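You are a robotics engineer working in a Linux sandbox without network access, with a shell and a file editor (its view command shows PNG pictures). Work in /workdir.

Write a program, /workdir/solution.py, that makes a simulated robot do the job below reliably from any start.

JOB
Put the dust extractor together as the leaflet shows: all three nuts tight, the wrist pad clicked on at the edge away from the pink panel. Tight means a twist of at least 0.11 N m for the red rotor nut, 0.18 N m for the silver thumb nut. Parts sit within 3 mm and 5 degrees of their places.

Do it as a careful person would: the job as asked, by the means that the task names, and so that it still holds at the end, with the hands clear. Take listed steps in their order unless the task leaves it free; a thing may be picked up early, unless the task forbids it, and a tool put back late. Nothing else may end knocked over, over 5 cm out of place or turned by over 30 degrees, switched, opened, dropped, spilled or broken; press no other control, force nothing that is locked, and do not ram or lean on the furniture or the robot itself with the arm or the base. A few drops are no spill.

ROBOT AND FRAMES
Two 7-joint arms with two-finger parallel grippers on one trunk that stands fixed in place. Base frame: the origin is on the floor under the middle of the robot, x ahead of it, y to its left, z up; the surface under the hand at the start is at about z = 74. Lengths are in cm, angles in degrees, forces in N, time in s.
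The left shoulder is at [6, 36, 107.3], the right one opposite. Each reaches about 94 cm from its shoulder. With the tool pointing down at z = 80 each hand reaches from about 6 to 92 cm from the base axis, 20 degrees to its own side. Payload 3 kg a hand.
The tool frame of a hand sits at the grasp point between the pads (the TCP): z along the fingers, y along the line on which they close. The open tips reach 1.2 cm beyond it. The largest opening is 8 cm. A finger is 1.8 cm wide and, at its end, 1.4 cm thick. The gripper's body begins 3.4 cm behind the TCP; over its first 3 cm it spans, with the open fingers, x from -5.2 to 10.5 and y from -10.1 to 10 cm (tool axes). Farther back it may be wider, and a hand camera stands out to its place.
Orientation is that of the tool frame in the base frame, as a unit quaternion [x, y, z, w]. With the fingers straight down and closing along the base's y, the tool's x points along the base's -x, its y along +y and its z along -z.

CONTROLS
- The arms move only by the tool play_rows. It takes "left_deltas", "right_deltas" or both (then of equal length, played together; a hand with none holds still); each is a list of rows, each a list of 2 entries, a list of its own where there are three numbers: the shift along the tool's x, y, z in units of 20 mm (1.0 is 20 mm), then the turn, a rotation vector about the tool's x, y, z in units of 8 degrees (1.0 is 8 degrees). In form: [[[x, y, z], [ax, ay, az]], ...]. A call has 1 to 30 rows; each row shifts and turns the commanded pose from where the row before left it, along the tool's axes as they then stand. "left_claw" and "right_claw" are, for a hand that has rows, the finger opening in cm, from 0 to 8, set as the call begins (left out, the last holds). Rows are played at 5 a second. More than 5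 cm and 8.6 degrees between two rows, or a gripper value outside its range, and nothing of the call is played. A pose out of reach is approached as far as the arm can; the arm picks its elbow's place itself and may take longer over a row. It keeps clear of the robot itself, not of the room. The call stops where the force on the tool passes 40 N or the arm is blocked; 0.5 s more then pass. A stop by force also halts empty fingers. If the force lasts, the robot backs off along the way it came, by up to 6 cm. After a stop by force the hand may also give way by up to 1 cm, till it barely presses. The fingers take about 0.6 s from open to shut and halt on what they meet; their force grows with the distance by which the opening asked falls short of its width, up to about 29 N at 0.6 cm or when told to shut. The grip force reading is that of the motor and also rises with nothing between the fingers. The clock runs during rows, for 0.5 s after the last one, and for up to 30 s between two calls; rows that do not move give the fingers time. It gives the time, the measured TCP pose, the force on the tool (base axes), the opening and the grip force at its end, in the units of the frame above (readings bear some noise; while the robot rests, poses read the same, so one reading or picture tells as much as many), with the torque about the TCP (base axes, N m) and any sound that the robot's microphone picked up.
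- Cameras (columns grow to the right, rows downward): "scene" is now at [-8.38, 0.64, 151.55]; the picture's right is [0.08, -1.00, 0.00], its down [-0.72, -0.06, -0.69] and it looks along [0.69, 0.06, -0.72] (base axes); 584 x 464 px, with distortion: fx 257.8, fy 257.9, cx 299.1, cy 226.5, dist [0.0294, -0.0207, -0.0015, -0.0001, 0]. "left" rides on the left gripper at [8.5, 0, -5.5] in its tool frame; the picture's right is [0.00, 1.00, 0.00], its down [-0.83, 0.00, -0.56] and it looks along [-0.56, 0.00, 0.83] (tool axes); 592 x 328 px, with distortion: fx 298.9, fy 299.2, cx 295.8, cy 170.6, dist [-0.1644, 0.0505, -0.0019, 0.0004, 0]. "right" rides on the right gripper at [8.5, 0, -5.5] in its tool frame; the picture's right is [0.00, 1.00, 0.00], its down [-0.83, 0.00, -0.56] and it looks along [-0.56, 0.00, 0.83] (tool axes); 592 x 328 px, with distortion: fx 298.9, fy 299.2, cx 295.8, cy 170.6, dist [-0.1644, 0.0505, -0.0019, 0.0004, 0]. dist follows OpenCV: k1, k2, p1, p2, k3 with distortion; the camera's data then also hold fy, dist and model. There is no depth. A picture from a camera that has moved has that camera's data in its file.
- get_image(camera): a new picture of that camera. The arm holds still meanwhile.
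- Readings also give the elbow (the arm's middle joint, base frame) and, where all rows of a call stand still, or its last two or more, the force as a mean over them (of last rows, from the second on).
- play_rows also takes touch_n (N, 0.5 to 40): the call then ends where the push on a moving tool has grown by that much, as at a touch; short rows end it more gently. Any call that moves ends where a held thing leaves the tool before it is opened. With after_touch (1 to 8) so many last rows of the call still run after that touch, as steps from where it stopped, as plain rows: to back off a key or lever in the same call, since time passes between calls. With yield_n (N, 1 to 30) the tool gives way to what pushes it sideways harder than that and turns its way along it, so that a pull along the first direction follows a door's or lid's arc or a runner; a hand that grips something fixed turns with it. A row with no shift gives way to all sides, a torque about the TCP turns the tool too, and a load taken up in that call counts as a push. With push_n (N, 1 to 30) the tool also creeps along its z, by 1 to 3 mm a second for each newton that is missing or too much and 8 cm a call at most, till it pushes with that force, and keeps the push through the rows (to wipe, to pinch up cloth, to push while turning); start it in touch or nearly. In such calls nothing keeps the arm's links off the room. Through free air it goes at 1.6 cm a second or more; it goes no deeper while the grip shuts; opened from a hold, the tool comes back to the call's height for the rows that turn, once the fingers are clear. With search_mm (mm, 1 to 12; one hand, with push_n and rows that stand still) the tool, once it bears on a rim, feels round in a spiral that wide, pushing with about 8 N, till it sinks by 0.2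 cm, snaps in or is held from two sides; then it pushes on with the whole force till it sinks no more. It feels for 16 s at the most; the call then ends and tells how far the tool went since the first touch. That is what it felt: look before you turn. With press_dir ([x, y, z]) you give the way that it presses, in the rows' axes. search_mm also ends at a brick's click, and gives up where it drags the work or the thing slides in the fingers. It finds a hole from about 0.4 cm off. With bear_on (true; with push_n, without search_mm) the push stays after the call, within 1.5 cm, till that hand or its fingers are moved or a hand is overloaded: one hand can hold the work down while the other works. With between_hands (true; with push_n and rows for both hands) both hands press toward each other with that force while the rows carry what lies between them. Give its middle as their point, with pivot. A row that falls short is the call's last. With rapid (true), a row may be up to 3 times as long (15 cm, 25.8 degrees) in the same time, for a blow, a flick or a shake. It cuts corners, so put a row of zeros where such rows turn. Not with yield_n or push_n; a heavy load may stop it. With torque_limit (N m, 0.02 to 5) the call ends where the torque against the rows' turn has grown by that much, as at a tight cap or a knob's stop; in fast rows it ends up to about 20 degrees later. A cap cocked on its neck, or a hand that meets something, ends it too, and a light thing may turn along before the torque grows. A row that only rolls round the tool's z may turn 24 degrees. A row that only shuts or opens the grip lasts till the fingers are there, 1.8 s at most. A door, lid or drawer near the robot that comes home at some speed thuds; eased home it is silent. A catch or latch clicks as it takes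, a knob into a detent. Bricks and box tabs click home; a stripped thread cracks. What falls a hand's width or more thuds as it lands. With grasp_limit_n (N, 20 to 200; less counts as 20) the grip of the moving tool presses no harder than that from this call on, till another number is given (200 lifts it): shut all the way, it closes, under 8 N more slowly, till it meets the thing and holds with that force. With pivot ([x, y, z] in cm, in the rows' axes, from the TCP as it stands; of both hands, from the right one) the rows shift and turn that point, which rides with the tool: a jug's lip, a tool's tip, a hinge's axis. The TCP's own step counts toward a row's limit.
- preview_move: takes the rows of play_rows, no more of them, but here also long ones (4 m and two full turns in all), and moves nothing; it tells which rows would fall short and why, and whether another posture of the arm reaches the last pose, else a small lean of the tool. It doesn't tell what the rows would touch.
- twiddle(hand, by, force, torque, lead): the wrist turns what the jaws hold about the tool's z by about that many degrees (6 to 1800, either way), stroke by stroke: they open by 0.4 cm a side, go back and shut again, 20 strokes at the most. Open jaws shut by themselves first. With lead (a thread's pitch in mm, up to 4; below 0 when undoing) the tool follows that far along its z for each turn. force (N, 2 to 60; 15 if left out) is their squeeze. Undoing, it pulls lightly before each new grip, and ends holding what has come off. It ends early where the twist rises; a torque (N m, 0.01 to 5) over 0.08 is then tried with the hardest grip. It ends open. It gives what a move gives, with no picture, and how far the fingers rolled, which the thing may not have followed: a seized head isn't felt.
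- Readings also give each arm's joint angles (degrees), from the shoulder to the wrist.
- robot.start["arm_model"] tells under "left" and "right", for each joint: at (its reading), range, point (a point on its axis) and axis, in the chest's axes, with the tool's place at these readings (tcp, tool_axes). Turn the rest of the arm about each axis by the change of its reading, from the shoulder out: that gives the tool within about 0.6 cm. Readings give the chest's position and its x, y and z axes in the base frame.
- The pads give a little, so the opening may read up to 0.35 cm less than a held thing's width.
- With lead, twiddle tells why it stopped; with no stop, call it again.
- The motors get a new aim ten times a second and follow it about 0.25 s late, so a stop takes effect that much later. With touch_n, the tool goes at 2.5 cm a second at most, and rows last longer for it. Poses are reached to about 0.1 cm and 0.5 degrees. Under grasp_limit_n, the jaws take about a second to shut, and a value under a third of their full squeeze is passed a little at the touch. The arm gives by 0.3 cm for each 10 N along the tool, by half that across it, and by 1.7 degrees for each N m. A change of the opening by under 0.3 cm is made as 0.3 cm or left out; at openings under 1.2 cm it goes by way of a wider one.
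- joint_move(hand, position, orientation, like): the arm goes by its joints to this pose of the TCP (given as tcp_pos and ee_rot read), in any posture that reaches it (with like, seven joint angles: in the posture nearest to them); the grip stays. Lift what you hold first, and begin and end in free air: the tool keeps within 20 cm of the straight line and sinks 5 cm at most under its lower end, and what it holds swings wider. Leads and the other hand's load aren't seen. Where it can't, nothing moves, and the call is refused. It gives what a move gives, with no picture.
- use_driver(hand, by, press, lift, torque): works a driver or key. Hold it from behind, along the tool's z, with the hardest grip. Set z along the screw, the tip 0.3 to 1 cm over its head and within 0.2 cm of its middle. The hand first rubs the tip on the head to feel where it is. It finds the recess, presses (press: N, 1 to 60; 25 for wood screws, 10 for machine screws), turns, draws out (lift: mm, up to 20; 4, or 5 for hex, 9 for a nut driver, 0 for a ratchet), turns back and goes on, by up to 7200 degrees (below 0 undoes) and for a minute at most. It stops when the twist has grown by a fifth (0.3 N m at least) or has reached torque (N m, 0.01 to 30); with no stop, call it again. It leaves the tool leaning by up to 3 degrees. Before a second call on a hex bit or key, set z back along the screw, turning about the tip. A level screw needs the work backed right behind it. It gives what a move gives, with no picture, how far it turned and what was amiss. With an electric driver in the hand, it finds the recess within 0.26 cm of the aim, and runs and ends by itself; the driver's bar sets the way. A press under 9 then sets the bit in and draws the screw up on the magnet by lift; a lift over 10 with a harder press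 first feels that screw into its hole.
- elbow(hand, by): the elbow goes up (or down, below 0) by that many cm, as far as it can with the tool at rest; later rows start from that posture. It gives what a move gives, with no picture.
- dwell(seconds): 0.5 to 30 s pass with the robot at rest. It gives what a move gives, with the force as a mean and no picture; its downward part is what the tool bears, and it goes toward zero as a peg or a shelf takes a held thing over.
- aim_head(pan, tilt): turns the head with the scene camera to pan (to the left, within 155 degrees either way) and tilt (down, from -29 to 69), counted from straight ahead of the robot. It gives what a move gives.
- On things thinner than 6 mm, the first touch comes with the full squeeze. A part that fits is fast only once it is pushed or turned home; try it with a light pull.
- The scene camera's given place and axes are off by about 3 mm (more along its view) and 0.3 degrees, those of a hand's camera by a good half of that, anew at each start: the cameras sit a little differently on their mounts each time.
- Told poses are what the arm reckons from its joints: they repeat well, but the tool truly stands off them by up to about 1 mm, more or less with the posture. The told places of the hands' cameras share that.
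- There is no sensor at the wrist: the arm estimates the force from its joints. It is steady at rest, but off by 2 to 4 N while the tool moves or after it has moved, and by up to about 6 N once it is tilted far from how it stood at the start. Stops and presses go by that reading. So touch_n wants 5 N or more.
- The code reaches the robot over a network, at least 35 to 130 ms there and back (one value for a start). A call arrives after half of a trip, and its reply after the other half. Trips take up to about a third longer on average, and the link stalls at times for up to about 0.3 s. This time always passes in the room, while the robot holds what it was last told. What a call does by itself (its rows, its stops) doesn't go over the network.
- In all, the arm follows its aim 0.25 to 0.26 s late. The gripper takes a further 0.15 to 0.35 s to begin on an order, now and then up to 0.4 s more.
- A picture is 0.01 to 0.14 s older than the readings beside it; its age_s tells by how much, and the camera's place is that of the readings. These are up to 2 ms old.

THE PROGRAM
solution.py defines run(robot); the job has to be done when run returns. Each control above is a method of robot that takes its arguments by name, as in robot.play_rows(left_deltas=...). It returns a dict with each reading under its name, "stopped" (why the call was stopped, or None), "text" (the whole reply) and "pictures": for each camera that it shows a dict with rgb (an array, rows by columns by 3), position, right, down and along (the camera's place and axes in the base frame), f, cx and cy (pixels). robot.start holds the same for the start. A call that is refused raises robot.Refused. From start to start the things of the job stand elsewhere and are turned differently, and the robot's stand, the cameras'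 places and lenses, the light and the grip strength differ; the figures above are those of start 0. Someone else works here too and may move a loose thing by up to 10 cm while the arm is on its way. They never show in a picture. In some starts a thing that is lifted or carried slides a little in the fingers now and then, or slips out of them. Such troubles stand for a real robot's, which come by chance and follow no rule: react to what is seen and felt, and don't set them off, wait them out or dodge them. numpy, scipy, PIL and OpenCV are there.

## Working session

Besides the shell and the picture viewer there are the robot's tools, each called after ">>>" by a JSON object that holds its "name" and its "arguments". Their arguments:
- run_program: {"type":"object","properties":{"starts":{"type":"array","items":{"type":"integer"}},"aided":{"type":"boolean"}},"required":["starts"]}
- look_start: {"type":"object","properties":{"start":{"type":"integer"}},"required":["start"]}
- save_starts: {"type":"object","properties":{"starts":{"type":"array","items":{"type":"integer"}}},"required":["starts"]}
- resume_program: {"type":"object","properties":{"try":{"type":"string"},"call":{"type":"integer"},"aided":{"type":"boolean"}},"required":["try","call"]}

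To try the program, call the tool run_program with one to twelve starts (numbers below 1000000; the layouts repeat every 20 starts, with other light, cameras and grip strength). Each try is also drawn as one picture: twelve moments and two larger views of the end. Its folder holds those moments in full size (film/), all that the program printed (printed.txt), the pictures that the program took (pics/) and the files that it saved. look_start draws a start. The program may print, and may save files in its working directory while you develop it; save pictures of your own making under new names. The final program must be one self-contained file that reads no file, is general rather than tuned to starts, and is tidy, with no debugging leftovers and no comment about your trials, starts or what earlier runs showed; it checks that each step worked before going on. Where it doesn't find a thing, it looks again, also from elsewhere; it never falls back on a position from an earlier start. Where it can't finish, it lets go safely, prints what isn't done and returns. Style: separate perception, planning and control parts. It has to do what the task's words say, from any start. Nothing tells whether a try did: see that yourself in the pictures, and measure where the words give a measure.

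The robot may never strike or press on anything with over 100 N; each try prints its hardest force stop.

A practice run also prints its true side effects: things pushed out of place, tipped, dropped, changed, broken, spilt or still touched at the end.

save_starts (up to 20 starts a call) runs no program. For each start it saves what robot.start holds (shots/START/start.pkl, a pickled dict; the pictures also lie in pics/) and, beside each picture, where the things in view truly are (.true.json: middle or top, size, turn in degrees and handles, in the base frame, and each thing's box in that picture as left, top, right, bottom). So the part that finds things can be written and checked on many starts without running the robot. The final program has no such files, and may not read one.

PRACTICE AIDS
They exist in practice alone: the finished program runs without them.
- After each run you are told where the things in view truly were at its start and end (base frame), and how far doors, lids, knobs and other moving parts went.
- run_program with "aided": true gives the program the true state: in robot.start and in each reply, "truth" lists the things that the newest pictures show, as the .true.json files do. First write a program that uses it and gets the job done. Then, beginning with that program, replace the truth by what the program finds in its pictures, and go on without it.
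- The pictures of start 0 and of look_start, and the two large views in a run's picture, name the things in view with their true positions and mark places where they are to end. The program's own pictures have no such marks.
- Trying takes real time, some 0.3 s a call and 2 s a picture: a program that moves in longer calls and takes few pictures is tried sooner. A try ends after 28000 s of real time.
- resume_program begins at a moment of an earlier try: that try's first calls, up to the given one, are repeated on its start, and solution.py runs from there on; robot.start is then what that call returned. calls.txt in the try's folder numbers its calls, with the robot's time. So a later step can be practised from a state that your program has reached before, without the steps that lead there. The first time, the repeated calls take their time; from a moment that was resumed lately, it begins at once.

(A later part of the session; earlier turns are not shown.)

```bash
cd /workdir; grep -o '{"name": "dust extractor leaflet[^}]*}' shots/3/pics/000_scene.true.json; cat > lib0.py <<'E'
import numpy as np, pickle, time
from scipy.spatial.transform import Rotation as Rot
DOWN=Rot.from_quat([0,1,0,0])
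def down(yaw=0,pitch=0):
    return Rot.from_euler('z',yaw,degrees=True)*Rot.from_euler('y',-pitch,degrees=True)*DOWN
class R:
    def __init__(s,robot):
        s.r=robot; s.last=dict(robot.start); s.n=0; s.shots=[]
    def upd(s,o):
        s.last.update(o); return o
    def pose(s,h):
        return np.array(s.last[h+'_tcp_pos'],float),Rot.from_quat(s.last[h+'_ee_rot'])
    def rows(s,p,q,p1,q1,step=4.0,ang=8.0):
        p1=np.array(p1,float)
        rv=(q.inv()*q1).as_rotvec(degrees=True)
        n=int(max(1,np.ceil(np.linalg.norm(p1-p)/step),np.ceil(np.linalg.norm(rv)/ang)))
        out=[]
        for i in range(n):
            qi=q*Rot.from_rotvec(rv*i/n,degrees=True)
            out.append([(qi.inv().apply((p1-p)/n)/2).tolist(),(rv/n/8).tolist()])
        return out
    def move(s,h,p1,q1=None,step=4.0,ang=8.0,claw=None,still=0,**kw):
        p,q=s.pose(h)
        if q1 is None:q1=q
        rows=s.rows(p,q,p1,q1,step,ang)+[[[0,0,0],[0,0,0]]]*still
        for i in range(0,len(rows),30):
            a={h+'_deltas':rows[i:i+30]}
            if claw is not None:a[h+'_claw']=claw
            o=s.upd(s.r.play_rows(**a,**kw))
            if o['stopped']: break
        p,q=s.pose(h)
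        print('move',h,np.round(p1,2),'err',np.round(p-p1,2),round(np.degrees((q.inv()*q1).magnitude()),2),'F',o[h+'_wrist_force'],'w',o[h+'_gripper_width'],'t',o['clock'],o['stopped'])
        return o
    def claw(s,h,w,n=4,**kw):
        o=s.upd(s.r.play_rows(**{h+'_deltas':[[[0,0,0],[0,0,0]]]*n,h+'_claw':w},**kw))
        print('claw',h,w,o[h+'_gripper_width'],o[h+'_grip_force'],o[h+'_wrist_force'],o[h+'_tcp_pos'],o['stopped'])
        return o
    def shot(s,cam,tag=''):
        o=s.upd(s.r.get_image(camera=cam))
        p=dict(o['pictures'][cam]); p['tag']=tag; p['cam']=cam; p['truth']=o.get('truth')
        p['state']={k:v for k,v in s.last.items() if k not in('pictures','arm_model','truth')}
        s.shots.append(p); return p
    def save(s):
        pickle.dump(s.shots,open('shots.pkl','wb'))
    def look(s,h,cam_pos,yaw=0,pitch=0,tag=''):
        q=down(yaw,pitch)
        s.move(h,np.array(cam_pos)-q.apply([8.5,0,-5.5]),q)
        return s.shot(h,tag)
def T(robot,name):
    return [t for t in robot.start['truth'] if t['name']==name]
E
cat lib0.py > solution.py; cat >> solution.py <<'E'
def run(robot):
    r=R(robot)
    print(robot.start.keys()); print(robot.start['truth'])
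    o=r.move('right',[50,-30,105])
    print(o['text']); print(o.keys()); print(o['pictures'].keys())
    r.look('left',[58,12,102],0,30,'leaf')
    r.look('left',[68,21,100],0,35,'leaf')
    r.look('left',[68,12,100],0,35,'leaf')
    r.look('left',[68,3,100],0,35,'leaf')
    r.look('left',[72,21,98],0,35,'leaf')
    r.look('left',[72,12,98],0,35,'leaf')
    r.look('left',[72,3,98],0,35,'leaf')
    r.look('left',[70,19,92],0,25,'leaf')
    r.look('left',[70,4,92],0,25,'leaf')
    print(r.last['text'])
    r.save()
E
```

```text
{"name": "dust extractor leaflet", "centre": [86.4, 12.2, 87.3], "size": [42.0, 19.3, 26.5], "yaw": -91.0, "tilt": 0, "foot_top_z": [74.0, 100.5], "box": [218, 121, 320, 195]}
```

>>> {"name": "run_program", "arguments": {"starts": [3], "aided": true}}

```text
start 3: the program ran to its end; ended at 18 s after 19 calls; force stops 0; side effects: none; picture: runs/002_start3/film.png
truly, at the start (base frame, cm): extractor housing middle [62.9, -1.5, 78.6], turned 5.0 degrees; extractor rotor middle [46.6, 21.5, 75.7], turned -90.0 degrees; filter frame middle [63.6, 25.0, 76.2], turned -90.0 degrees; filter cartridge middle [46.5, -22.0, 76.0], turned -88.0 degrees; filter cartridge middle [46.7, -30.8, 76.0], turned -88.0 degrees; extractor grille middle [69.4, -32.2, 75.6], turned -93.0 degrees; red rotor nut middle [40.5, 32.2, 75.3], turned 123.0 degrees; silver thumb nut middle [48.1, 32.5, 75.4], turned -90.0 degrees; silver thumb nut middle [52.8, 36.6, 75.1], turned -32.0 degrees; wrist pad middle [46.9, -39.0, 75.9], turned 2.0 degrees; rotor board middle [55.6, 25.0, 74.4], turned -90.0 degrees; filter board middle [55.7, -29.9, 74.4], turned -88.0 degrees; dust extractor leaflet middle [86.4, 12.2, 87.3], turned -91.0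 degrees
truly, at the end (base frame, cm): extractor housing middle [62.9, -1.5, 78.6], turned 5.0 degrees; extractor rotor middle [46.6, 21.5, 75.7], turned -90.0 degrees; filter frame middle [63.6, 25.0, 76.2], turned -90.0 degrees; filter cartridge middle [46.5, -22.0, 76.0], turned -88.0 degrees; filter cartridge middle [46.7, -30.8, 76.0], turned -88.0 degrees; extractor grille middle [69.4, -32.2, 75.6], turned -93.0 degrees; red rotor nut middle [40.5, 32.2, 75.3], turned 123.0 degrees; silver thumb nut middle [48.1, 32.5, 75.4], turned -90.0 degrees; silver thumb nut middle [52.8, 36.6, 75.1], turned -32.0 degrees; wrist pad middle [46.9, -39.0, 75.9], turned 2.0 degrees; dust extractor leaflet middle [86.4, 12.2, 87.3], turned -91.0 degrees; filter board middle [55.7, -29.9, 74.4], turned -88.0 degrees; rotor board middle [55.6, 25.0, 74.4], turned -90.0 degrees; black powder jar middle [64.6, -54.0, 76.1], turned -90.0 degrees; purple towel middle [90.1, -33.6, 76.1], its own corners [[97.0, -31.6, 74.3], [92.4, -23.3, 74.3], [81.8, -23.9, 76.6], [80.4, -48.6, 75.3]], 32% lying open; yellow powder jar middle [71.1, -54.0, 76.1], turned -90.0 degrees
 74.4], 'size': [24.0, 33.0, 0.8], 'yaw': -88.0, 'tilt': 0, 'foot_top_z': [74.0, 74.8]}, {'name': 'dust extractor leaflet', 'centre': [86.4, 12.2, 87.3], 'size': [42.0, 19.3, 26.5], 'yaw': -91.0, 'tilt': 0, 'foot_top_z': [74.0, 100.5]}]
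move right [ 50 -30 105] err [ 0.   -0.02 -0.07] 0.26 F [-2.5, 0.1, -2.3] w 8.01 t 1.4 None
clock: 1.4
left_tcp_pos: [52.01, 28.2, 101.62]
left_ee_rot: [-0.001, 1.0, -0.001, 0.0]
left_wrist_force: [0.2, -0.4, -0.2]
left_moment: [-0.03, 0.12, -0.04]
left_gripper_width: 8.01
left_grip_force: 0.0
left_joint angles: [4.8, -9.9, 4.7, 138.5, 1.1, 51.4, 8.9]
left_elbow: [8.61, 35.11, 139.81]
right_tcp_pos: [50.0, -30.02, 104.93]
right_ee_rot: [-0.001, 1.0, 0.002, 0.0]
right_wrist_force: [-2.5, 0.1, -2.3]
right_moment: [0.0, -0.21, 0.12]
right_gripper_width: 8.01
right_grip_force: 0.0
right_joint angles: [10.4, -16.4, -2.7, 139.8, -0.7, 56.5, 8.2]
right_elbow: [5.09, -36.6, 139.9]
right joints allow a turn about the tool's z of: [120.0, -260.0]
chest position: [0.02, 0.02, 107.31]
chest axes: [[1.0, -0.0001, -0.0001], [0.0001, 1.0, -0.0002], [0.0001, 0.0002, 1.0]]
head pan, tilt: [-0.2, 48.8]
dict_keys(['stopped', 'text', 'clock', 'left_tcp_pos', 'left_ee_rot', 'left_wrist_force', 'left_moment', 'left_gripper_width', 'left_grip_force', 'left_joint angles', 'left_elbow', 'right_tcp_pos', 'right_ee_rot', 'right_wrist_force', 'right_moment', 'right_gripper_width', 'right_grip_force', 'right_joint angles', 'right_elbow', "right joints allow a turn about the tool's z of", 'chest position', 'chest axes', 'head pan, tilt', 'truth', 'pictures'])
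dict_keys([])
move left [ 68.11  12.   101.49] err [-0.06 -0.07 -0.06] 0.17 F [-0.4, -0.8, 0.0] w 8.01 t 3.5 None
move left [ 78.12  21.   100.37] err [ 0.06 -0.02  0.03] 0.5 F [-0.8, -0.6, -0.9] w 8.01 t 4.8 None
move left [ 78.12  12.   100.37] err [ 0.03  0.1  -0.02] 0.2 F [0.2, -0.2, -1.2] w 8.01 t 6.0 None
move left [ 78.12   3.   100.37] err [-0.03 -0.16  0.03] 0.23 F [-0.8, -1.8, -2.5] w 8.01 t 7.4 None
move left [82.12 21.   98.37] err [-0.04  0.   -0.04] 0.31 F [-0.3, 0.1, -1.2] w 8.01 t 9.7 None
move left [82.12 12.   98.37] err [ 0.02  0.19 -0.05] 0.26 F [-1.3, -1.8, -0.1] w 8.01 t 11.7 None
move left [82.12  3.   98.37] err [ 0.05 -0.04 -0.01] 0.46 F [0.3, -1.9, -0.7] w 8.01 t 13.0 None
move left [80.03 19.   90.61] err [ 0.01 -0.1  -0.04] 0.32 F [-0.6, -0.1, -0.6] w 8.01 t 15.3 None
move left [80.03  4.   90.61] err [-0.02  0.2   0.01] 0.17 F [0.7, -0.4, -0.6] w 8.01 t 17.5 None
taken
```

```bash
cd /workdir; ls runs/002_start3 runs/002_start3/pics; cat runs/002_start3/calls.txt | head; cat > mont.py <<'E'
import sys,pickle,numpy as np,cv2
def mont(ims,cols,out,scale=1.0,rot=False,labels=None):
    L=[]
    for i,im in enumerate(ims):
        if rot: im=im[::-1,::-1]
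        im=cv2.resize(np.ascontiguousarray(im),None,fx=scale,fy=scale,interpolation=cv2.INTER_CUBIC if scale>1 else cv2.INTER_AREA)
        cv2.putText(im,str(labels[i] if labels else i),(4,16),0,0.55,(255,255,0),2)
        L.append(im)
    H=max(i.shape[0] for i in L);W=max(i.shape[1] for i in L)
    L=[np.pad(i,((0,H-i.shape[0]),(0,W-i.shape[1]),(0,0))) for i in L]
    while len(L)%cols:L.append(np.zeros_like(L[0]))
    m=np.vstack([np.hstack(L[r:r+cols]) for r in range(0,len(L),cols)])
    cv2.imwrite(out,m[...,::-1])
if __name__=='__main__':
    S=pickle.load(open(sys.argv[1],'rb'))
    idx=eval(sys.argv[2]) if sys.argv[2]!='all' else range(len(S))
    mont([S[i]['rgb'] for i in idx],int(sys.argv[3]),'v/m.png',float(sys.argv[4]),len(sys.argv)>5,[f"{i} {S[i].get('tag','')}" for i in idx])
E
python3 mont.py runs/002_start3/shots.pkl "[0]" 1 3 r; cp v/m.png v/a.png;python3 mont.py runs/002_start3/shots.pkl "[4,5,6,7,8]" 2 1.7 r
```

```text
runs/002_start3:
calls.txt
film
film.png
pics
printed.txt
shots.pkl
solution.py

runs/002_start3/pics:
000_left.json
000_left.png
000_right.json
000_right.png
000_scene.json
000_scene.png
003_left.json
003_left.png
005_left.json
005_left.png
008_left.json
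008_left.png
010_left.json
010_left.png
012_left.json
012_left.png
015_left.json
015_left.png
017_left.json
017_left.png
019_left.json
019_left.png
022_left.json
022_left.png
1 1.4 s play_rows
2 3.5 s play_rows
3 3.5 s get_image
4 4.8 s play_rows
5 4.9 s get_image
6 6.0 s play_rows
7 6.1 s get_image
8 7.4 s play_rows
9 7.4 s get_image
10 9.7 s play_rows
```

View /workdir/v/a.png

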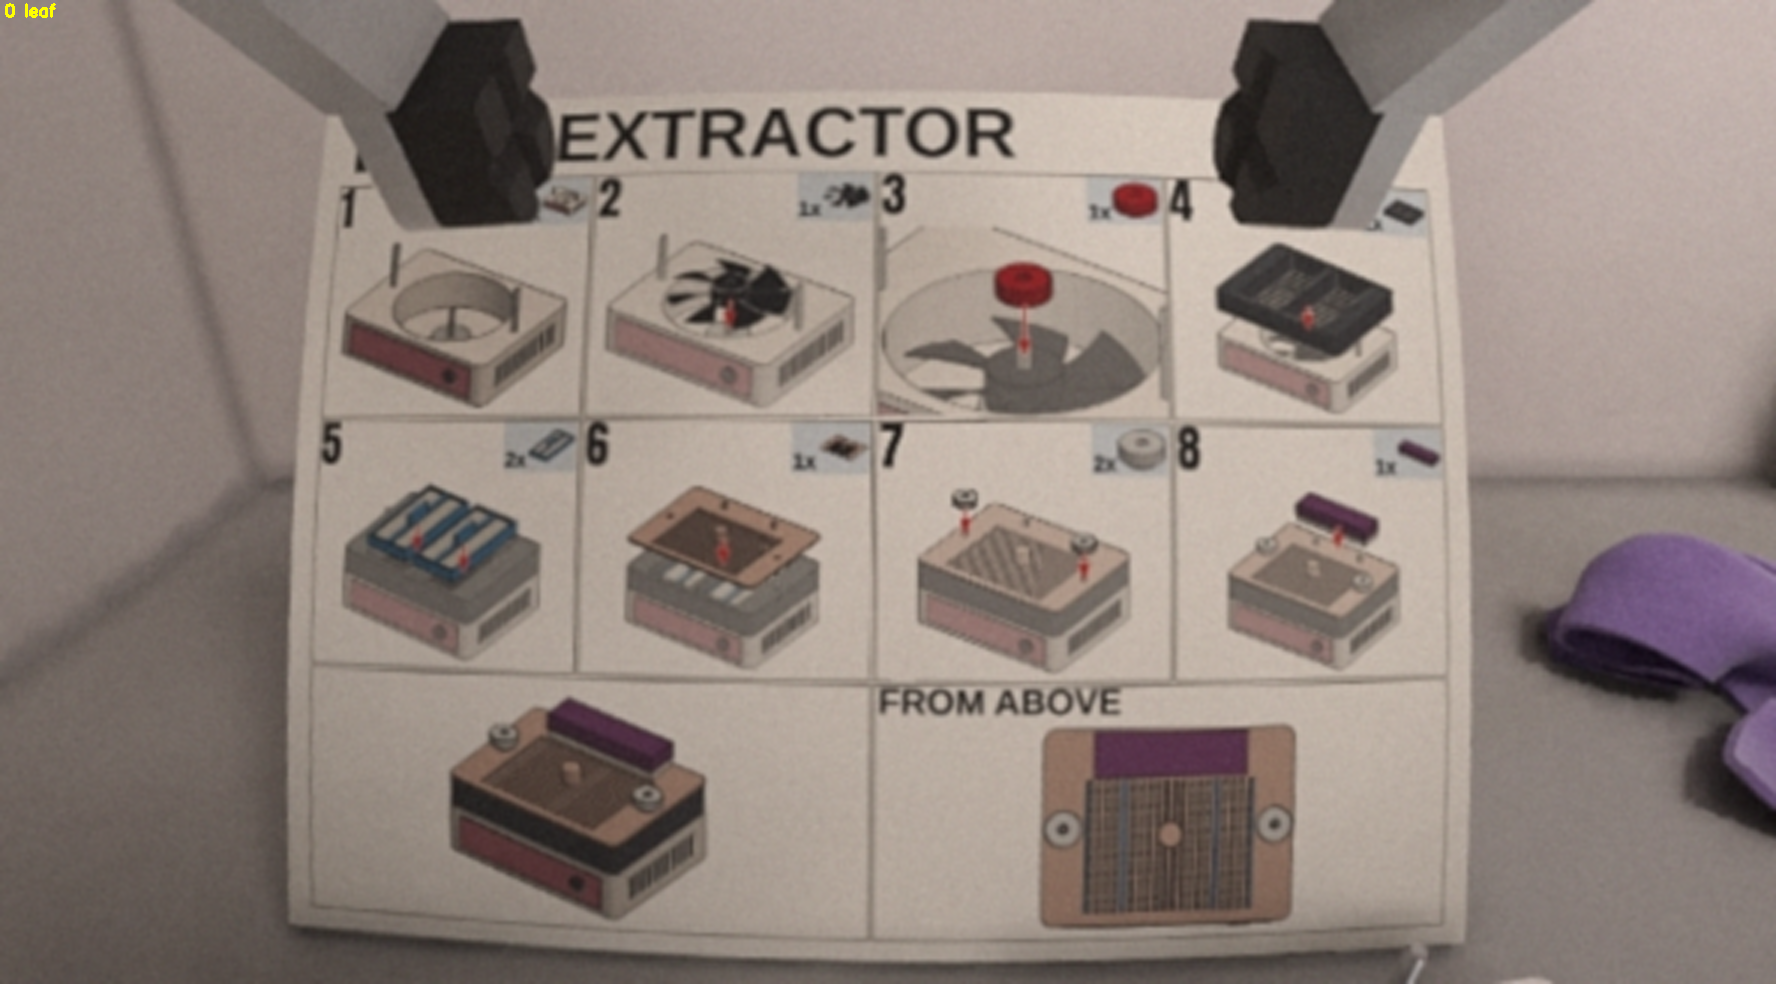

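View /workdir/v/m.png

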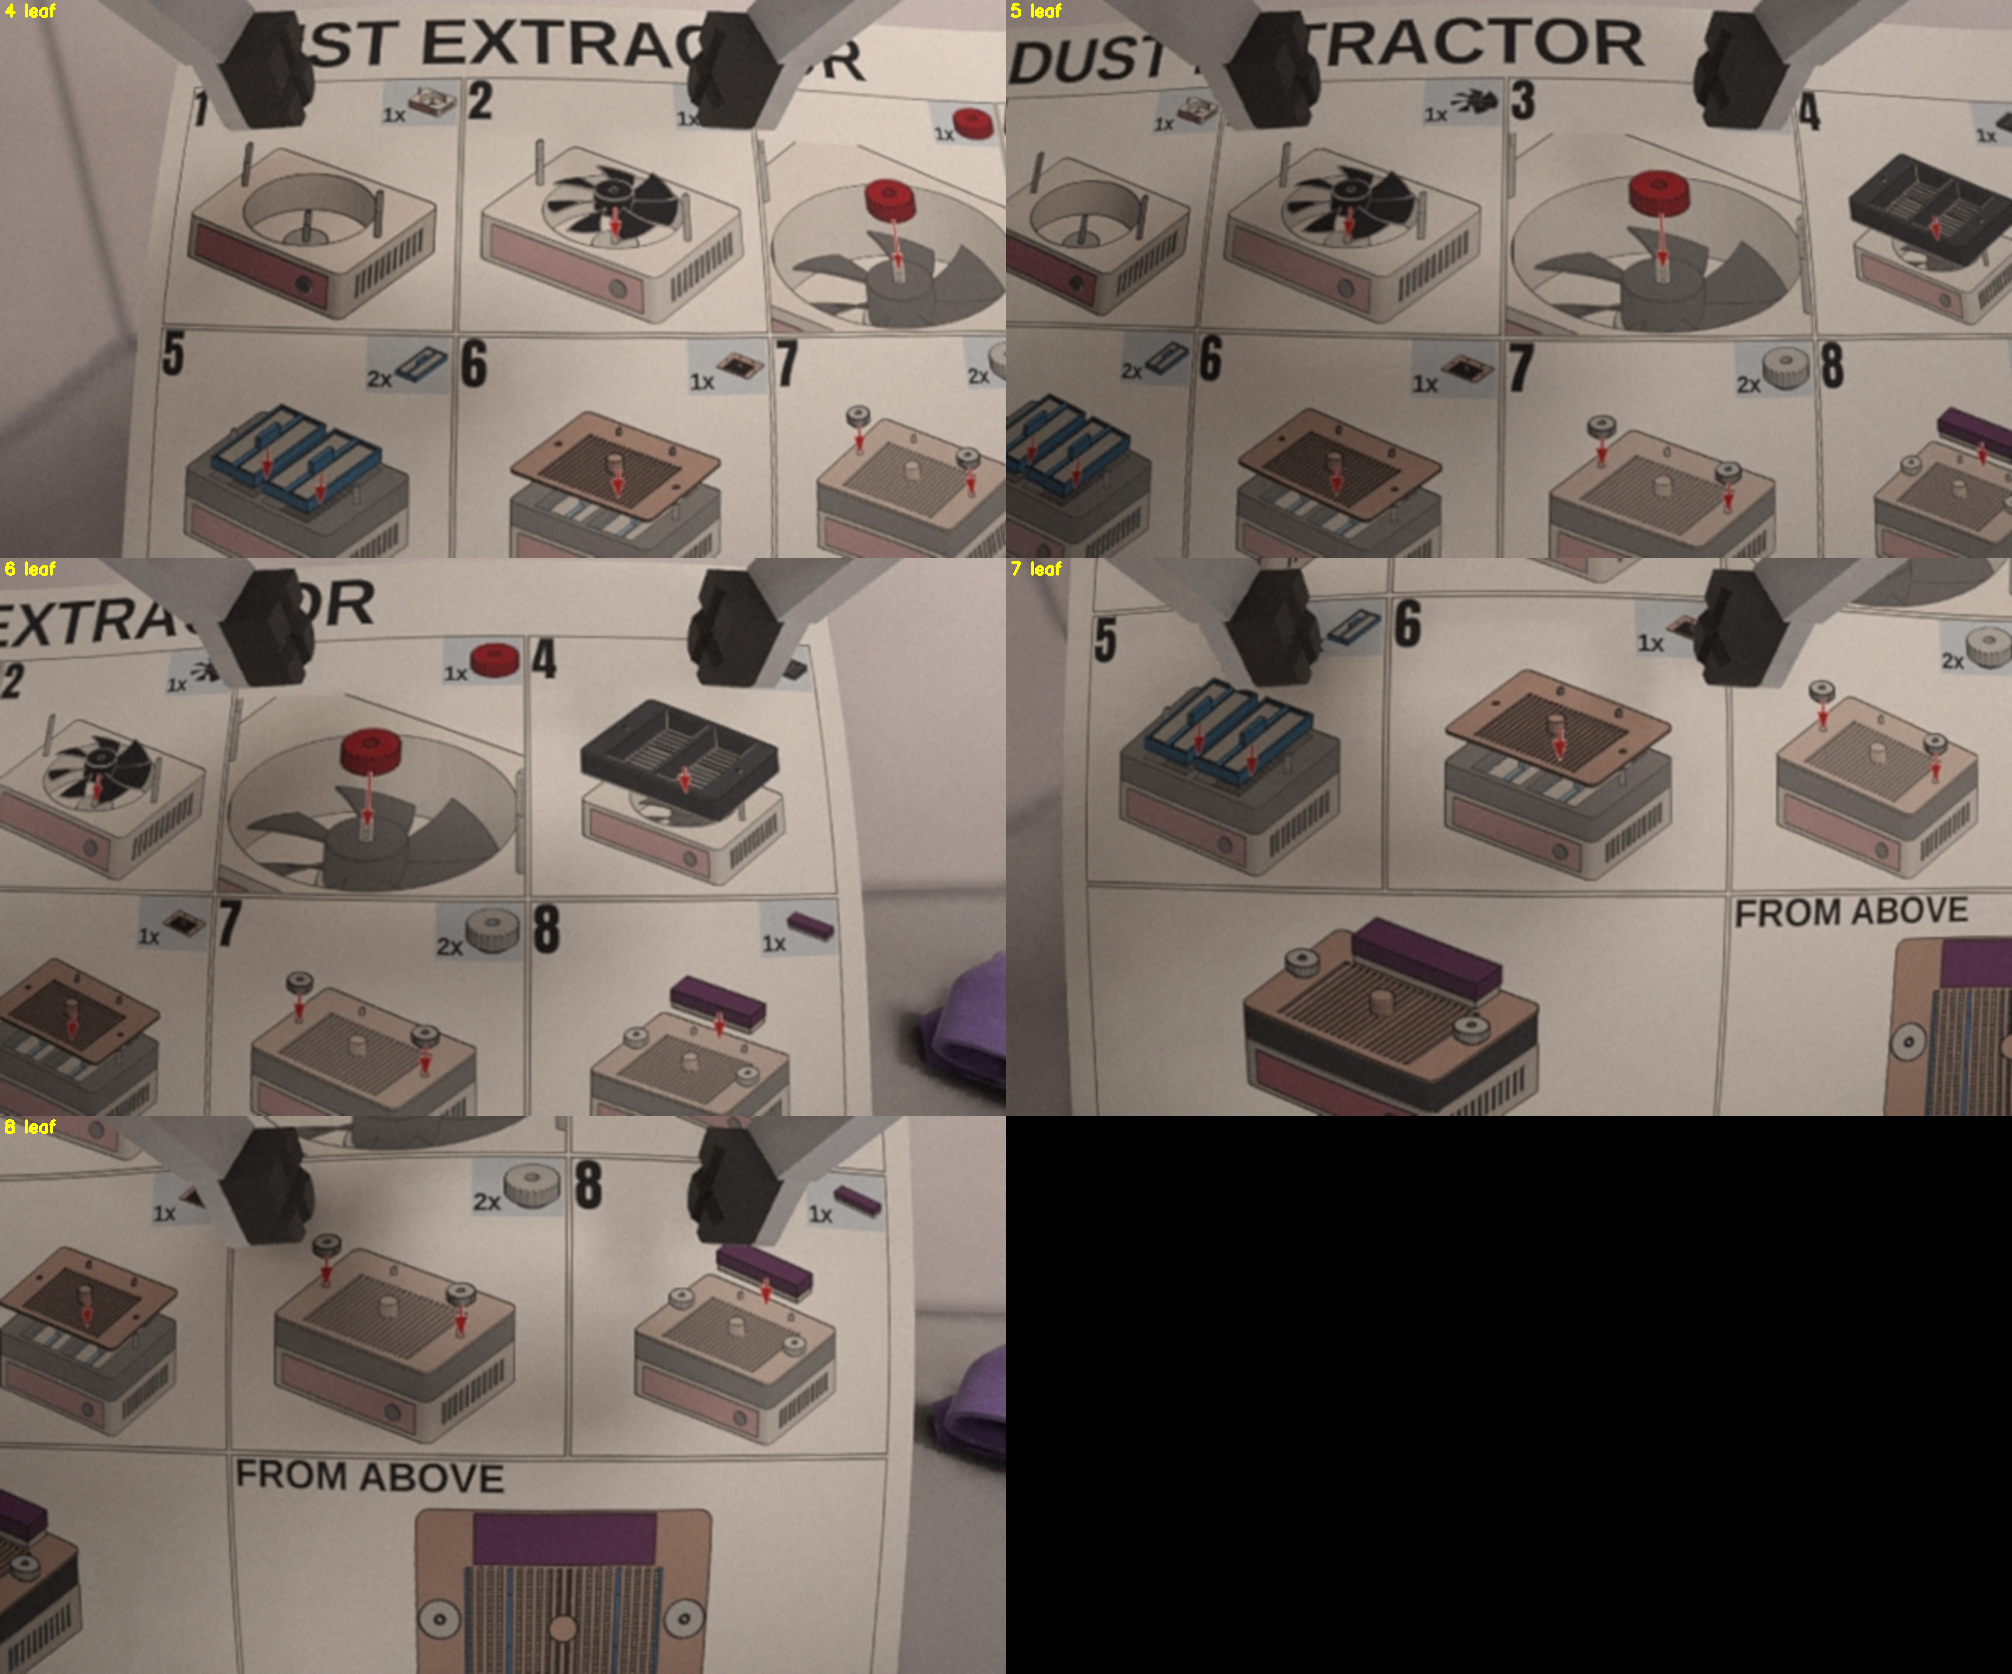

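```bash
cd /workdir; python3 -c "
import pickle,numpy as np,cv2
from mont import mont
ims=[];lab=[]
for i in range(20):
    s=pickle.load(open(f'shots/{i}/start.pkl','rb'))
    for c in ('left',):
        im=s['pictures'][c]['rgb']; ims.append(im); lab.append(f'{i}{c[0]}')
    print(i,[(np.round(s['pictures'][c]['rgb'].mean((0,1))).tolist(),s['pictures'][c]['f'],s['pictures'][c]['cx'],s['pictures'][c]['dist'][0]) for c in ('left','right')])
mont(ims,4,'v/m.png',0.85,True,lab)
"
```

```text
0 [([127.0, 120.0, 111.0], 298.9, 295.8, np.float64(-0.1644)), ([135.0, 121.0, 112.0], 298.9, 295.8, np.float64(-0.1644))]
1 [([113.0, 104.0, 94.0], 298.9, 295.8, np.float64(-0.1644)), ([119.0, 105.0, 97.0], 298.9, 295.8, np.float64(-0.1644))]
2 [([133.0, 124.0, 114.0], 298.9, 295.8, np.float64(-0.1644)), ([125.0, 113.0, 105.0], 298.9, 295.8, np.float64(-0.1644))]
3 [([135.0, 121.0, 112.0], 298.9, 295.8, np.float64(-0.1644)), ([108.0, 102.0, 99.0], 298.9, 295.8, np.float64(-0.1644))]
4 [([129.0, 120.0, 113.0], 298.9, 295.8, np.float64(-0.1644)), ([119.0, 104.0, 98.0], 298.9, 295.8, np.float64(-0.1644))]
5 [([122.0, 113.0, 108.0], 298.9, 295.8, np.float64(-0.1644)), ([132.0, 117.0, 112.0], 298.9, 295.8, np.float64(-0.1644))]
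6 [([115.0, 108.0, 104.0], 298.9, 295.8, np.float64(-0.1644)), ([122.0, 114.0, 109.0], 298.9, 295.8, np.float64(-0.1644))]
7 [([96.0, 86.0, 78.0], 298.9, 295.8, np.float64(-0.1644)), ([127.0, 107.0, 96.0], 298.9, 295.8, np.float64(-0.1644))]
8 [([130.0, 118.0, 112.0], 298.9, 295.8, np.float64(-0.1644)), ([135.0, 121.0, 112.0], 298.9, 295.8, np.float64(-0.1644))]
9 [([117.0, 106.0, 101.0], 298.9, 295.8, np.float64(-0.1644)), ([117.0, 108.0, 102.0], 298.9, 295.8, np.float64(-0.1644))]
10 [([111.0, 106.0, 99.0], 298.9, 295.8, np.float64(-0.1644)), ([100.0, 93.0, 87.0], 298.9, 295.8, np.float64(-0.1644))]
11 [([107.0, 91.0, 80.0], 298.9, 295.8, np.float64(-0.1644)), ([102.0, 97.0, 90.0], 298.9, 295.8, np.float64(-0.1644))]
12 [([120.0, 106.0, 96.0], 298.9, 295.8, np.float64(-0.1644)), ([129.0, 111.0, 100.0], 298.9, 295.8, np.float64(-0.1644))]
13 [([132.0, 121.0, 116.0], 298.9, 295.8, np.float64(-0.1644)), ([144.0, 134.0, 125.0], 298.9, 295.8, np.float64(-0.1644))]
14 [([137.0, 127.0, 118.0], 298.9, 295.8, np.float64(-0.1644)), ([140.0, 125.0, 116.0], 298.9, 295.8, np.float64(-0.1644))]
15 [([111.0, 97.0, 85.0], 298.9, 295.8, np.float64(-0.1644)), ([126.0, 114.0, 103.0], 298.9, 295.8, np.float64(-0.1644))]
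16 [([134.0, 121.0, 109.0], 298.9, 295.8, np.float64(-0.1644)), ([115.0, 102.0, 96.0], 298.9, 295.8, np.float64(-0.1644))]
17 [([185.0, 178.0, 175.0], 298.9, 295.8, np.float64(-0.1644)), ([130.0, 130.0, 124.0], 298.9, 295.8, np.float64(-0.1644))]
18 [([128.0, 116.0, 108.0], 298.9, 295.8, np.float64(-0.1644)), ([123.0, 109.0, 99.0], 298.9, 295.8, np.float64(-0.1644))]
19 [([116.0, 106.0, 95.0], 298.9, 295.8, np.float64(-0.1644)), ([129.0, 114.0, 103.0], 298.9, 295.8, np.float64(-0.1644))]
```

View /workdir/v/m.png

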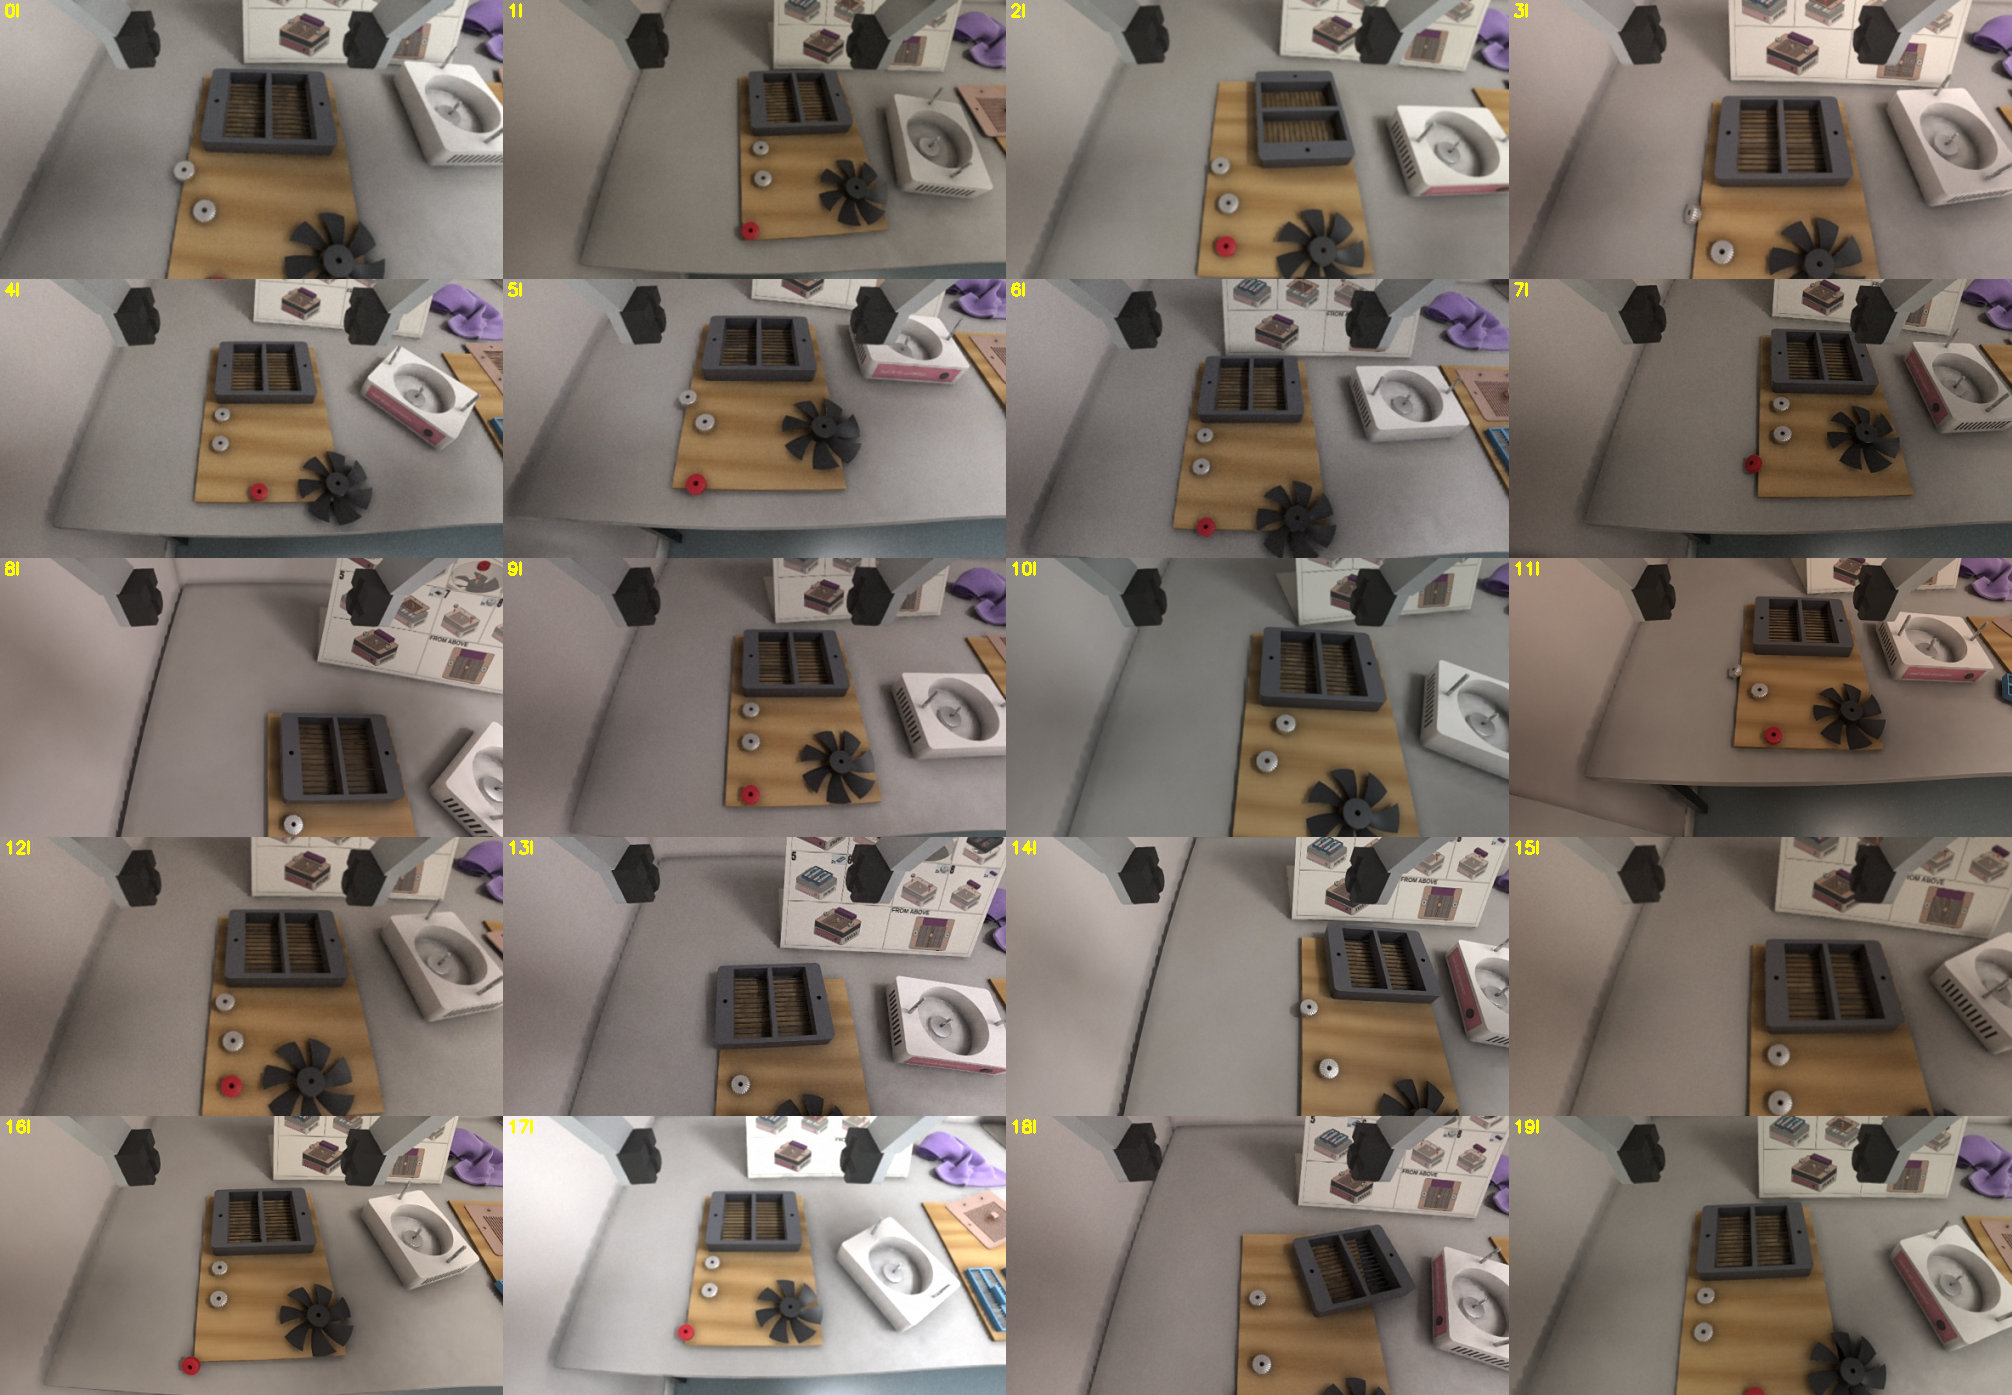

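```bash
cd /workdir; cat >> lib0.py <<'E'
def aim(r,h,target,dist,yaw=0,elev=90,tag=''):
    """camera looks at target from dist, elevation elev, heading yaw"""
    pitch=(90-elev)-34.2
    q=down(yaw,pitch)
    along=q.apply([-0.562,0,0.827])
    return r.look(h,np.array(target)-dist*along,yaw,pitch,tag)
E
cat lib0.py > solution.py; cat >> solution.py <<'E'
def run(robot):
    r=R(robot)
    r.move('right',[50,-35,105])
    def top(n,i=0):
        t=T(robot,n)[i]; return np.array(t['centre'][:2]+[t['foot_top_z'][1]])
    for n,d in (('extractor rotor',14),('red rotor nut',12),('silver thumb nut',12),('filter frame',20)):
        p=top(n)
        aim(r,'left',p,d,0,90,n)
        aim(r,'left',p,d+1,0,55,n)
        aim(r,'left',p,d+2,-30,35,n)
        r.move('left',r.pose('left')[0]+[0,0,8])
    p=top('extractor housing'); p[2]=79
    r.move('left',[p[0],p[1],100],down(0))
    aim(r,'left',p,22,0,90,'h')
    aim(r,'left',p,17,0,90,'h')
    aim(r,'left',p,19,0,65,'h')
    aim(r,'left',p,20,-45,55,'h')
    aim(r,'left',p,22,-45,30,'h')
    aim(r,'left',p,20,-90,55,'h')
    r.move('left',[50,25,105],down(0))
    for n,d in (('filter cartridge',14),('wrist pad',14),('extractor grille',20)):
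        p=top(n)
        aim(r,'right',p,d,0,90,n)
        aim(r,'right',p,d+1,0,55,n)
        aim(r,'right',p,d+2,0,35,n)
        aim(r,'right',p,d+2,70,40,n)
        r.move('right',r.pose('right')[0]+[0,0,10])
    r.save()
E
```

```text
(no output)
```

>>> {"name": "run_program", "arguments": {"starts": [4], "aided": true}}

```text
start 4: the program ran to its end; ended at 77 s after 70 calls; force stops 0; side effects: none; picture: runs/003_start4/film.png
truly, at the start (base frame, cm): extractor housing middle [68.0, -9.6, 78.6], turned -136.0 degrees; extractor rotor middle [51.1, 10.1, 75.7], turned 177.0 degrees; filter frame middle [73.6, 20.0, 76.2], turned -90.0 degrees; filter cartridge middle [56.6, -26.8, 76.0], turned -90.0 degrees; filter cartridge middle [56.6, -35.6, 76.0], turned -90.0 degrees; extractor grille middle [77.0, -38.2, 75.6], turned 1.0 degrees; red rotor nut middle [50.4, 21.5, 75.3], turned -112.0 degrees; silver thumb nut middle [58.1, 27.5, 75.4], turned -90.0 degrees; silver thumb nut middle [63.6, 27.5, 75.4], turned -90.0 degrees; wrist pad middle [56.6, -43.8, 75.9], turned 0.0 degrees; filter board middle [65.6, -35.0, 74.4], turned -90.0 degrees; rotor board middle [65.6, 20.0, 74.4], turned -90.0 degrees; door lever middle [23.9, 57.2, 102.1], turned to -0.0 degrees (shut 0.0, open 40.0)
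truly, at the end (base frame, cm): extractor housing middle [68.0, -9.6, 78.6], turned -136.0 degrees; extractor rotor middle [51.1, 10.1, 75.7], turned 177.0 degrees; filter frame middle [73.6, 20.0, 76.2], turned -90.0 degrees; filter cartridge middle [56.6, -26.8, 76.0], turned -90.0 degrees; filter cartridge middle [56.6, -35.6, 76.0], turned -90.0 degrees; extractor grille middle [77.0, -38.2, 75.6], turned 1.0 degrees; red rotor nut middle [50.4, 21.5, 75.3], turned -112.0 degrees; silver thumb nut middle [58.1, 27.5, 75.4], turned -90.0 degrees; silver thumb nut middle [63.6, 27.5, 75.4], turned -90.0 degrees; wrist pad middle [56.6, -43.8, 75.9], turned 0.0 degrees; black powder jar middle [74.6, -59.0, 76.1], turned -90.0 degrees; yellow powder jar middle [81.1, -59.0, 76.1], turned -90.0 degrees; filter board middle [65.6, -35.0, 74.4], turned -90.0 degrees; green lacquer bottle middle [87.6, -59.0, 77.4], turned -90.0 degrees; purple powder jar middle [74.6, -65.5, 76.1], turned -90.0 degrees; beige powder jar middle [81.1, -65.5, 76.1], turned -90.0 degrees
truly, parts that move: door lever turns from 0 (shut) to 40 (open) degrees: -0 at the start, -0 to -0 on the way, -0 at the end
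8.9 stopped in row 5 (left hand): the arm was blocked (forearm on something outside); the commanded pose is now the measured one
move left [66.63 23.57 96.15] err [ 0.02 -0.04  0.06] 0.11 F [0.2, 0.2, 0.5] w 8.0 t 30.8 None
move left [ 68.   -9.6 100. ] err [-0.06 -0.06  0.01] 0.28 F [-2.0, 0.1, 0.3] w 8.0 t 33.3 None
move left [71.94 -9.6  91.67] err [-3.15  0.02  6.69] 27.55 F [0.0, -0.8, 2.5] w 8.0 t 34.7 None
move left [71.94 -9.6  86.67] err [-3.17  0.06 11.56] 27.09 F [-0.5, -1.6, 0.8] w 8.0 t 35.7 None
move left [67.48 -9.6  89.43] err [-0.05 -0.01  0.01] 0.23 F [0.0, -0.7, 0.6] w 8.0 t 37.4 None
move left [65.95 -7.55 90.  ] err [-0.    0.03  0.01] 0.24 F [-0.8, -0.4, 1.1] w 8.0 t 39.4 None
move left [61.63 -3.23 88.75] err [ 0.03 -0.01  0.01] 0.17 F [-0.4, -0.9, 0.9] w 8.0 t 40.9 None
move left [68.   -6.71 90.  ] err [-0.03  0.08 -0.08] 0.66 F [0.6, 0.0, 0.2] w 8.0 t 43.1 None
move left [ 50  25 105] err [-0.29 -0.29 -0.05] 0.74 F [-0.4, -1.7, 1.0] w 8.0 t 47.1 None
move right [ 60.54 -26.8   81.87] err [-0.01 -0.01 -0.01] 0.39 F [0.0, 0.6, 0.5] w 8.0 t 49.1 None
move right [ 56.57 -26.8   84.11] err [-0.02  0.02  0.  ] 0.28 F [0.3, -0.9, 0.6] w 8.0 t 50.9 None
move right [ 53.39 -26.8   84.25] err [-0.04  0.01 -0.02] 0.4 F [-1.5, -0.2, -0.8] w 8.0 t 52.4 None
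move right [ 55.72 -29.22  84.51] err [ 0.08 -0.06 -0.04] 0.3 F [-1.1, 0.2, 1.0] w 8.0 t 55.1 None
move right [ 55.8  -29.28  94.47] err [-0.09  0.06  0.  ] 0.24 F [-1.4, -0.3, -2.1] w 8.0 t 56.4 None
move right [ 60.54 -43.8   81.77] err [-0.05  0.09 -0.02] 0.19 F [-1.6, 0.5, 0.1] w 8.0 t 59.2 None
move right [ 56.57 -43.8   84.01] err [ 0.1  -0.09 -0.04] 0.0 F [0.0, 0.4, -1.7] w 8.0 t 61.0 None
move right [ 53.39 -43.8   84.15] err [-0.06 -0.06  0.11] 0.42 F [-2.0, -0.4, -0.2] w 8.0 t 62.4 None
move right [ 55.72 -46.22  84.41] err [ 0.01  0.02 -0.04] 0.21 F [-1.7, 0.6, -1.1] w 8.0 t 65.0 None
move right [ 55.73 -46.2   94.37] err [ 0.02 -0.03 -0.05] 0.28 F [-1.1, 0.3, -0.9] w 8.0 t 66.3 None
move right [ 80.94 -38.2   87.07] err [-4.47 -1.24  1.33] 15.07 F [-0.9, 0.2, -0.3] w 8.0 t 69.2 None
move right [ 73.53 -38.2   88.22] err [-0.01 -0.07  0.02] 0.34 F [-1.3, -0.5, -0.7] w 8.0 t 71.2 None
move right [ 68.88 -38.2   86.89] err [-0.03 -0.02 -0.02] 0.31 F [0.1, -0.6, -0.8] w 8.0 t 72.7 None
move right [ 74.55 -44.94  87.56] err [0.08 0.06 0.01] 0.53 F [-0.9, -0.9, 1.1] w 8.0 t 75.3 None
move right [ 74.63 -44.88  97.57] err [-0.01 -0.05 -0.01] 0.19 F [-1.6, -0.5, -0.5] w 8.0 t 76.7 None
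```

```bash
cd /workdir; head -20 runs/003_start4/printed.txt; python3 mont.py runs/003_start4/shots.pkl "range(0,12)" 3 1.12 r; cp v/m.png v/a.png;python3 mont.py runs/003_start4/shots.pkl "range(12,18)" 2 1.7 r;  cp v/m.png v/b.png;python3 mont.py runs/003_start4/shots.pkl "range(18,30)" 3 1.12 r
```

```text
move right [ 50 -35 105] err [-0.04 -0.05  0.07] 0.16 F [-0.1, -0.1, -0.5] w 8.0 t 1.4 None
move left [55.04 10.1  81.37] err [-0.06 -0.05  0.06] 0.33 F [1.7, -0.9, 1.7] w 8.0 t 3.6 None
move left [51.07 10.1  83.61] err [-0.01  0.04 -0.06] 0.53 F [-0.5, -0.5, -0.7] w 8.0 t 5.5 None
move left [48.32 11.7  83.75] err [0.03 0.05 0.03] 0.46 F [-1.6, -0.5, 1.2] w 8.0 t 7.2 None
move left [48.35 11.75 91.78] err [-0.01 -0.04 -0.04] 0.11 F [-1.9, -0.4, 0.9] w 8.0 t 8.5 None
move left [54.34 21.5  78.57] err [ 0.01  0.01 -0.02] 0.5 F [-0.1, -0.9, 0.9] w 8.0 t 10.7 None
move left [51.52 21.5  81.17] err [0.02 0.03 0.  ] 0.38 F [-0.2, -0.7, 0.7] w 8.0 t 12.6 None
move left [49.04 22.28 81.81] err [-0.08 -0.03  0.  ] 0.07 F [-1.7, -0.2, 0.6] w 8.0 t 14.7 None
move left [48.96 22.25 89.81] err [ 0.08  0.06 -0.04] 0.16 F [-1.3, -0.7, -0.1] w 8.0 t 16.4 None
move left [62.04 27.5  78.77] err [-5.58 -2.38  4.87] 27.03 F [0.7, -1.1, 1.0] w 8.0 t 18.2 stopped in row 6 (left hand): the arm was blocked; the commanded pose is now the measured one
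move left [59.22 27.5  81.37] err [-0.05 -0.01  0.08] 0.26 F [-0.5, -0.5, -0.3] w 8.0 t 19.5 None
move left [56.74 28.28 82.01] err [ 1.23 -0.37 -0.31] 19.03 F [-0.1, -0.4, 1.4] w 8.0 t 21.1 stopped in row 4 (left hand): the arm was blocked (forearm on something outside); the commanded pose is now the measured one
move left [57.97 27.91 89.7 ] err [-0.06 -0.04 -7.65] 0.16 F [-1.3, -0.6, 0.5] w 8.0 t 22.0 stopped in row 2 (left hand): the arm was blocked; the commanded pose is now the measured one
move left [77.54 20.   88.27] err [-18.36   7.38  -5.8 ] 44.07 F [-0.6, -1.3, 0.9] w 8.0 t 23.8 stopped in row 2 (left hand): the arm was blocked; the commanded pose is now the measured one
move left [70.13 20.   89.42] err [0.03 0.07 0.02] 0.11 F [-0.8, -1.1, -0.4] w 8.0 t 26.2 None
move left [66.57 24.06 88.09] err [ 0.06 -0.49  0.06] 2.0 F [-0.4, -0.3, 0.5] w 8.0 t 28.9 stopped in row 5 (left hand): the arm was blocked (forearm on something outside); the commanded pose is now the measured one
move left [66.63 23.57 96.15] err [ 0.02 -0.04  0.06] 0.11 F [0.2, 0.2, 0.5] w 8.0 t 30.8 None
move left [ 68.   -9.6 100. ] err [-0.06 -0.06  0.01] 0.28 F [-2.0, 0.1, 0.3] w 8.0 t 33.3 None
move left [71.94 -9.6  91.67] err [-3.15  0.02  6.69] 27.55 F [0.0, -0.8, 2.5] w 8.0 t 34.7 None
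move left [71.94 -9.6  86.67] err [-3.17  0.06 11.56] 27.09 F [-0.5, -1.6, 0.8] w 8.0 t 35.7 None
```

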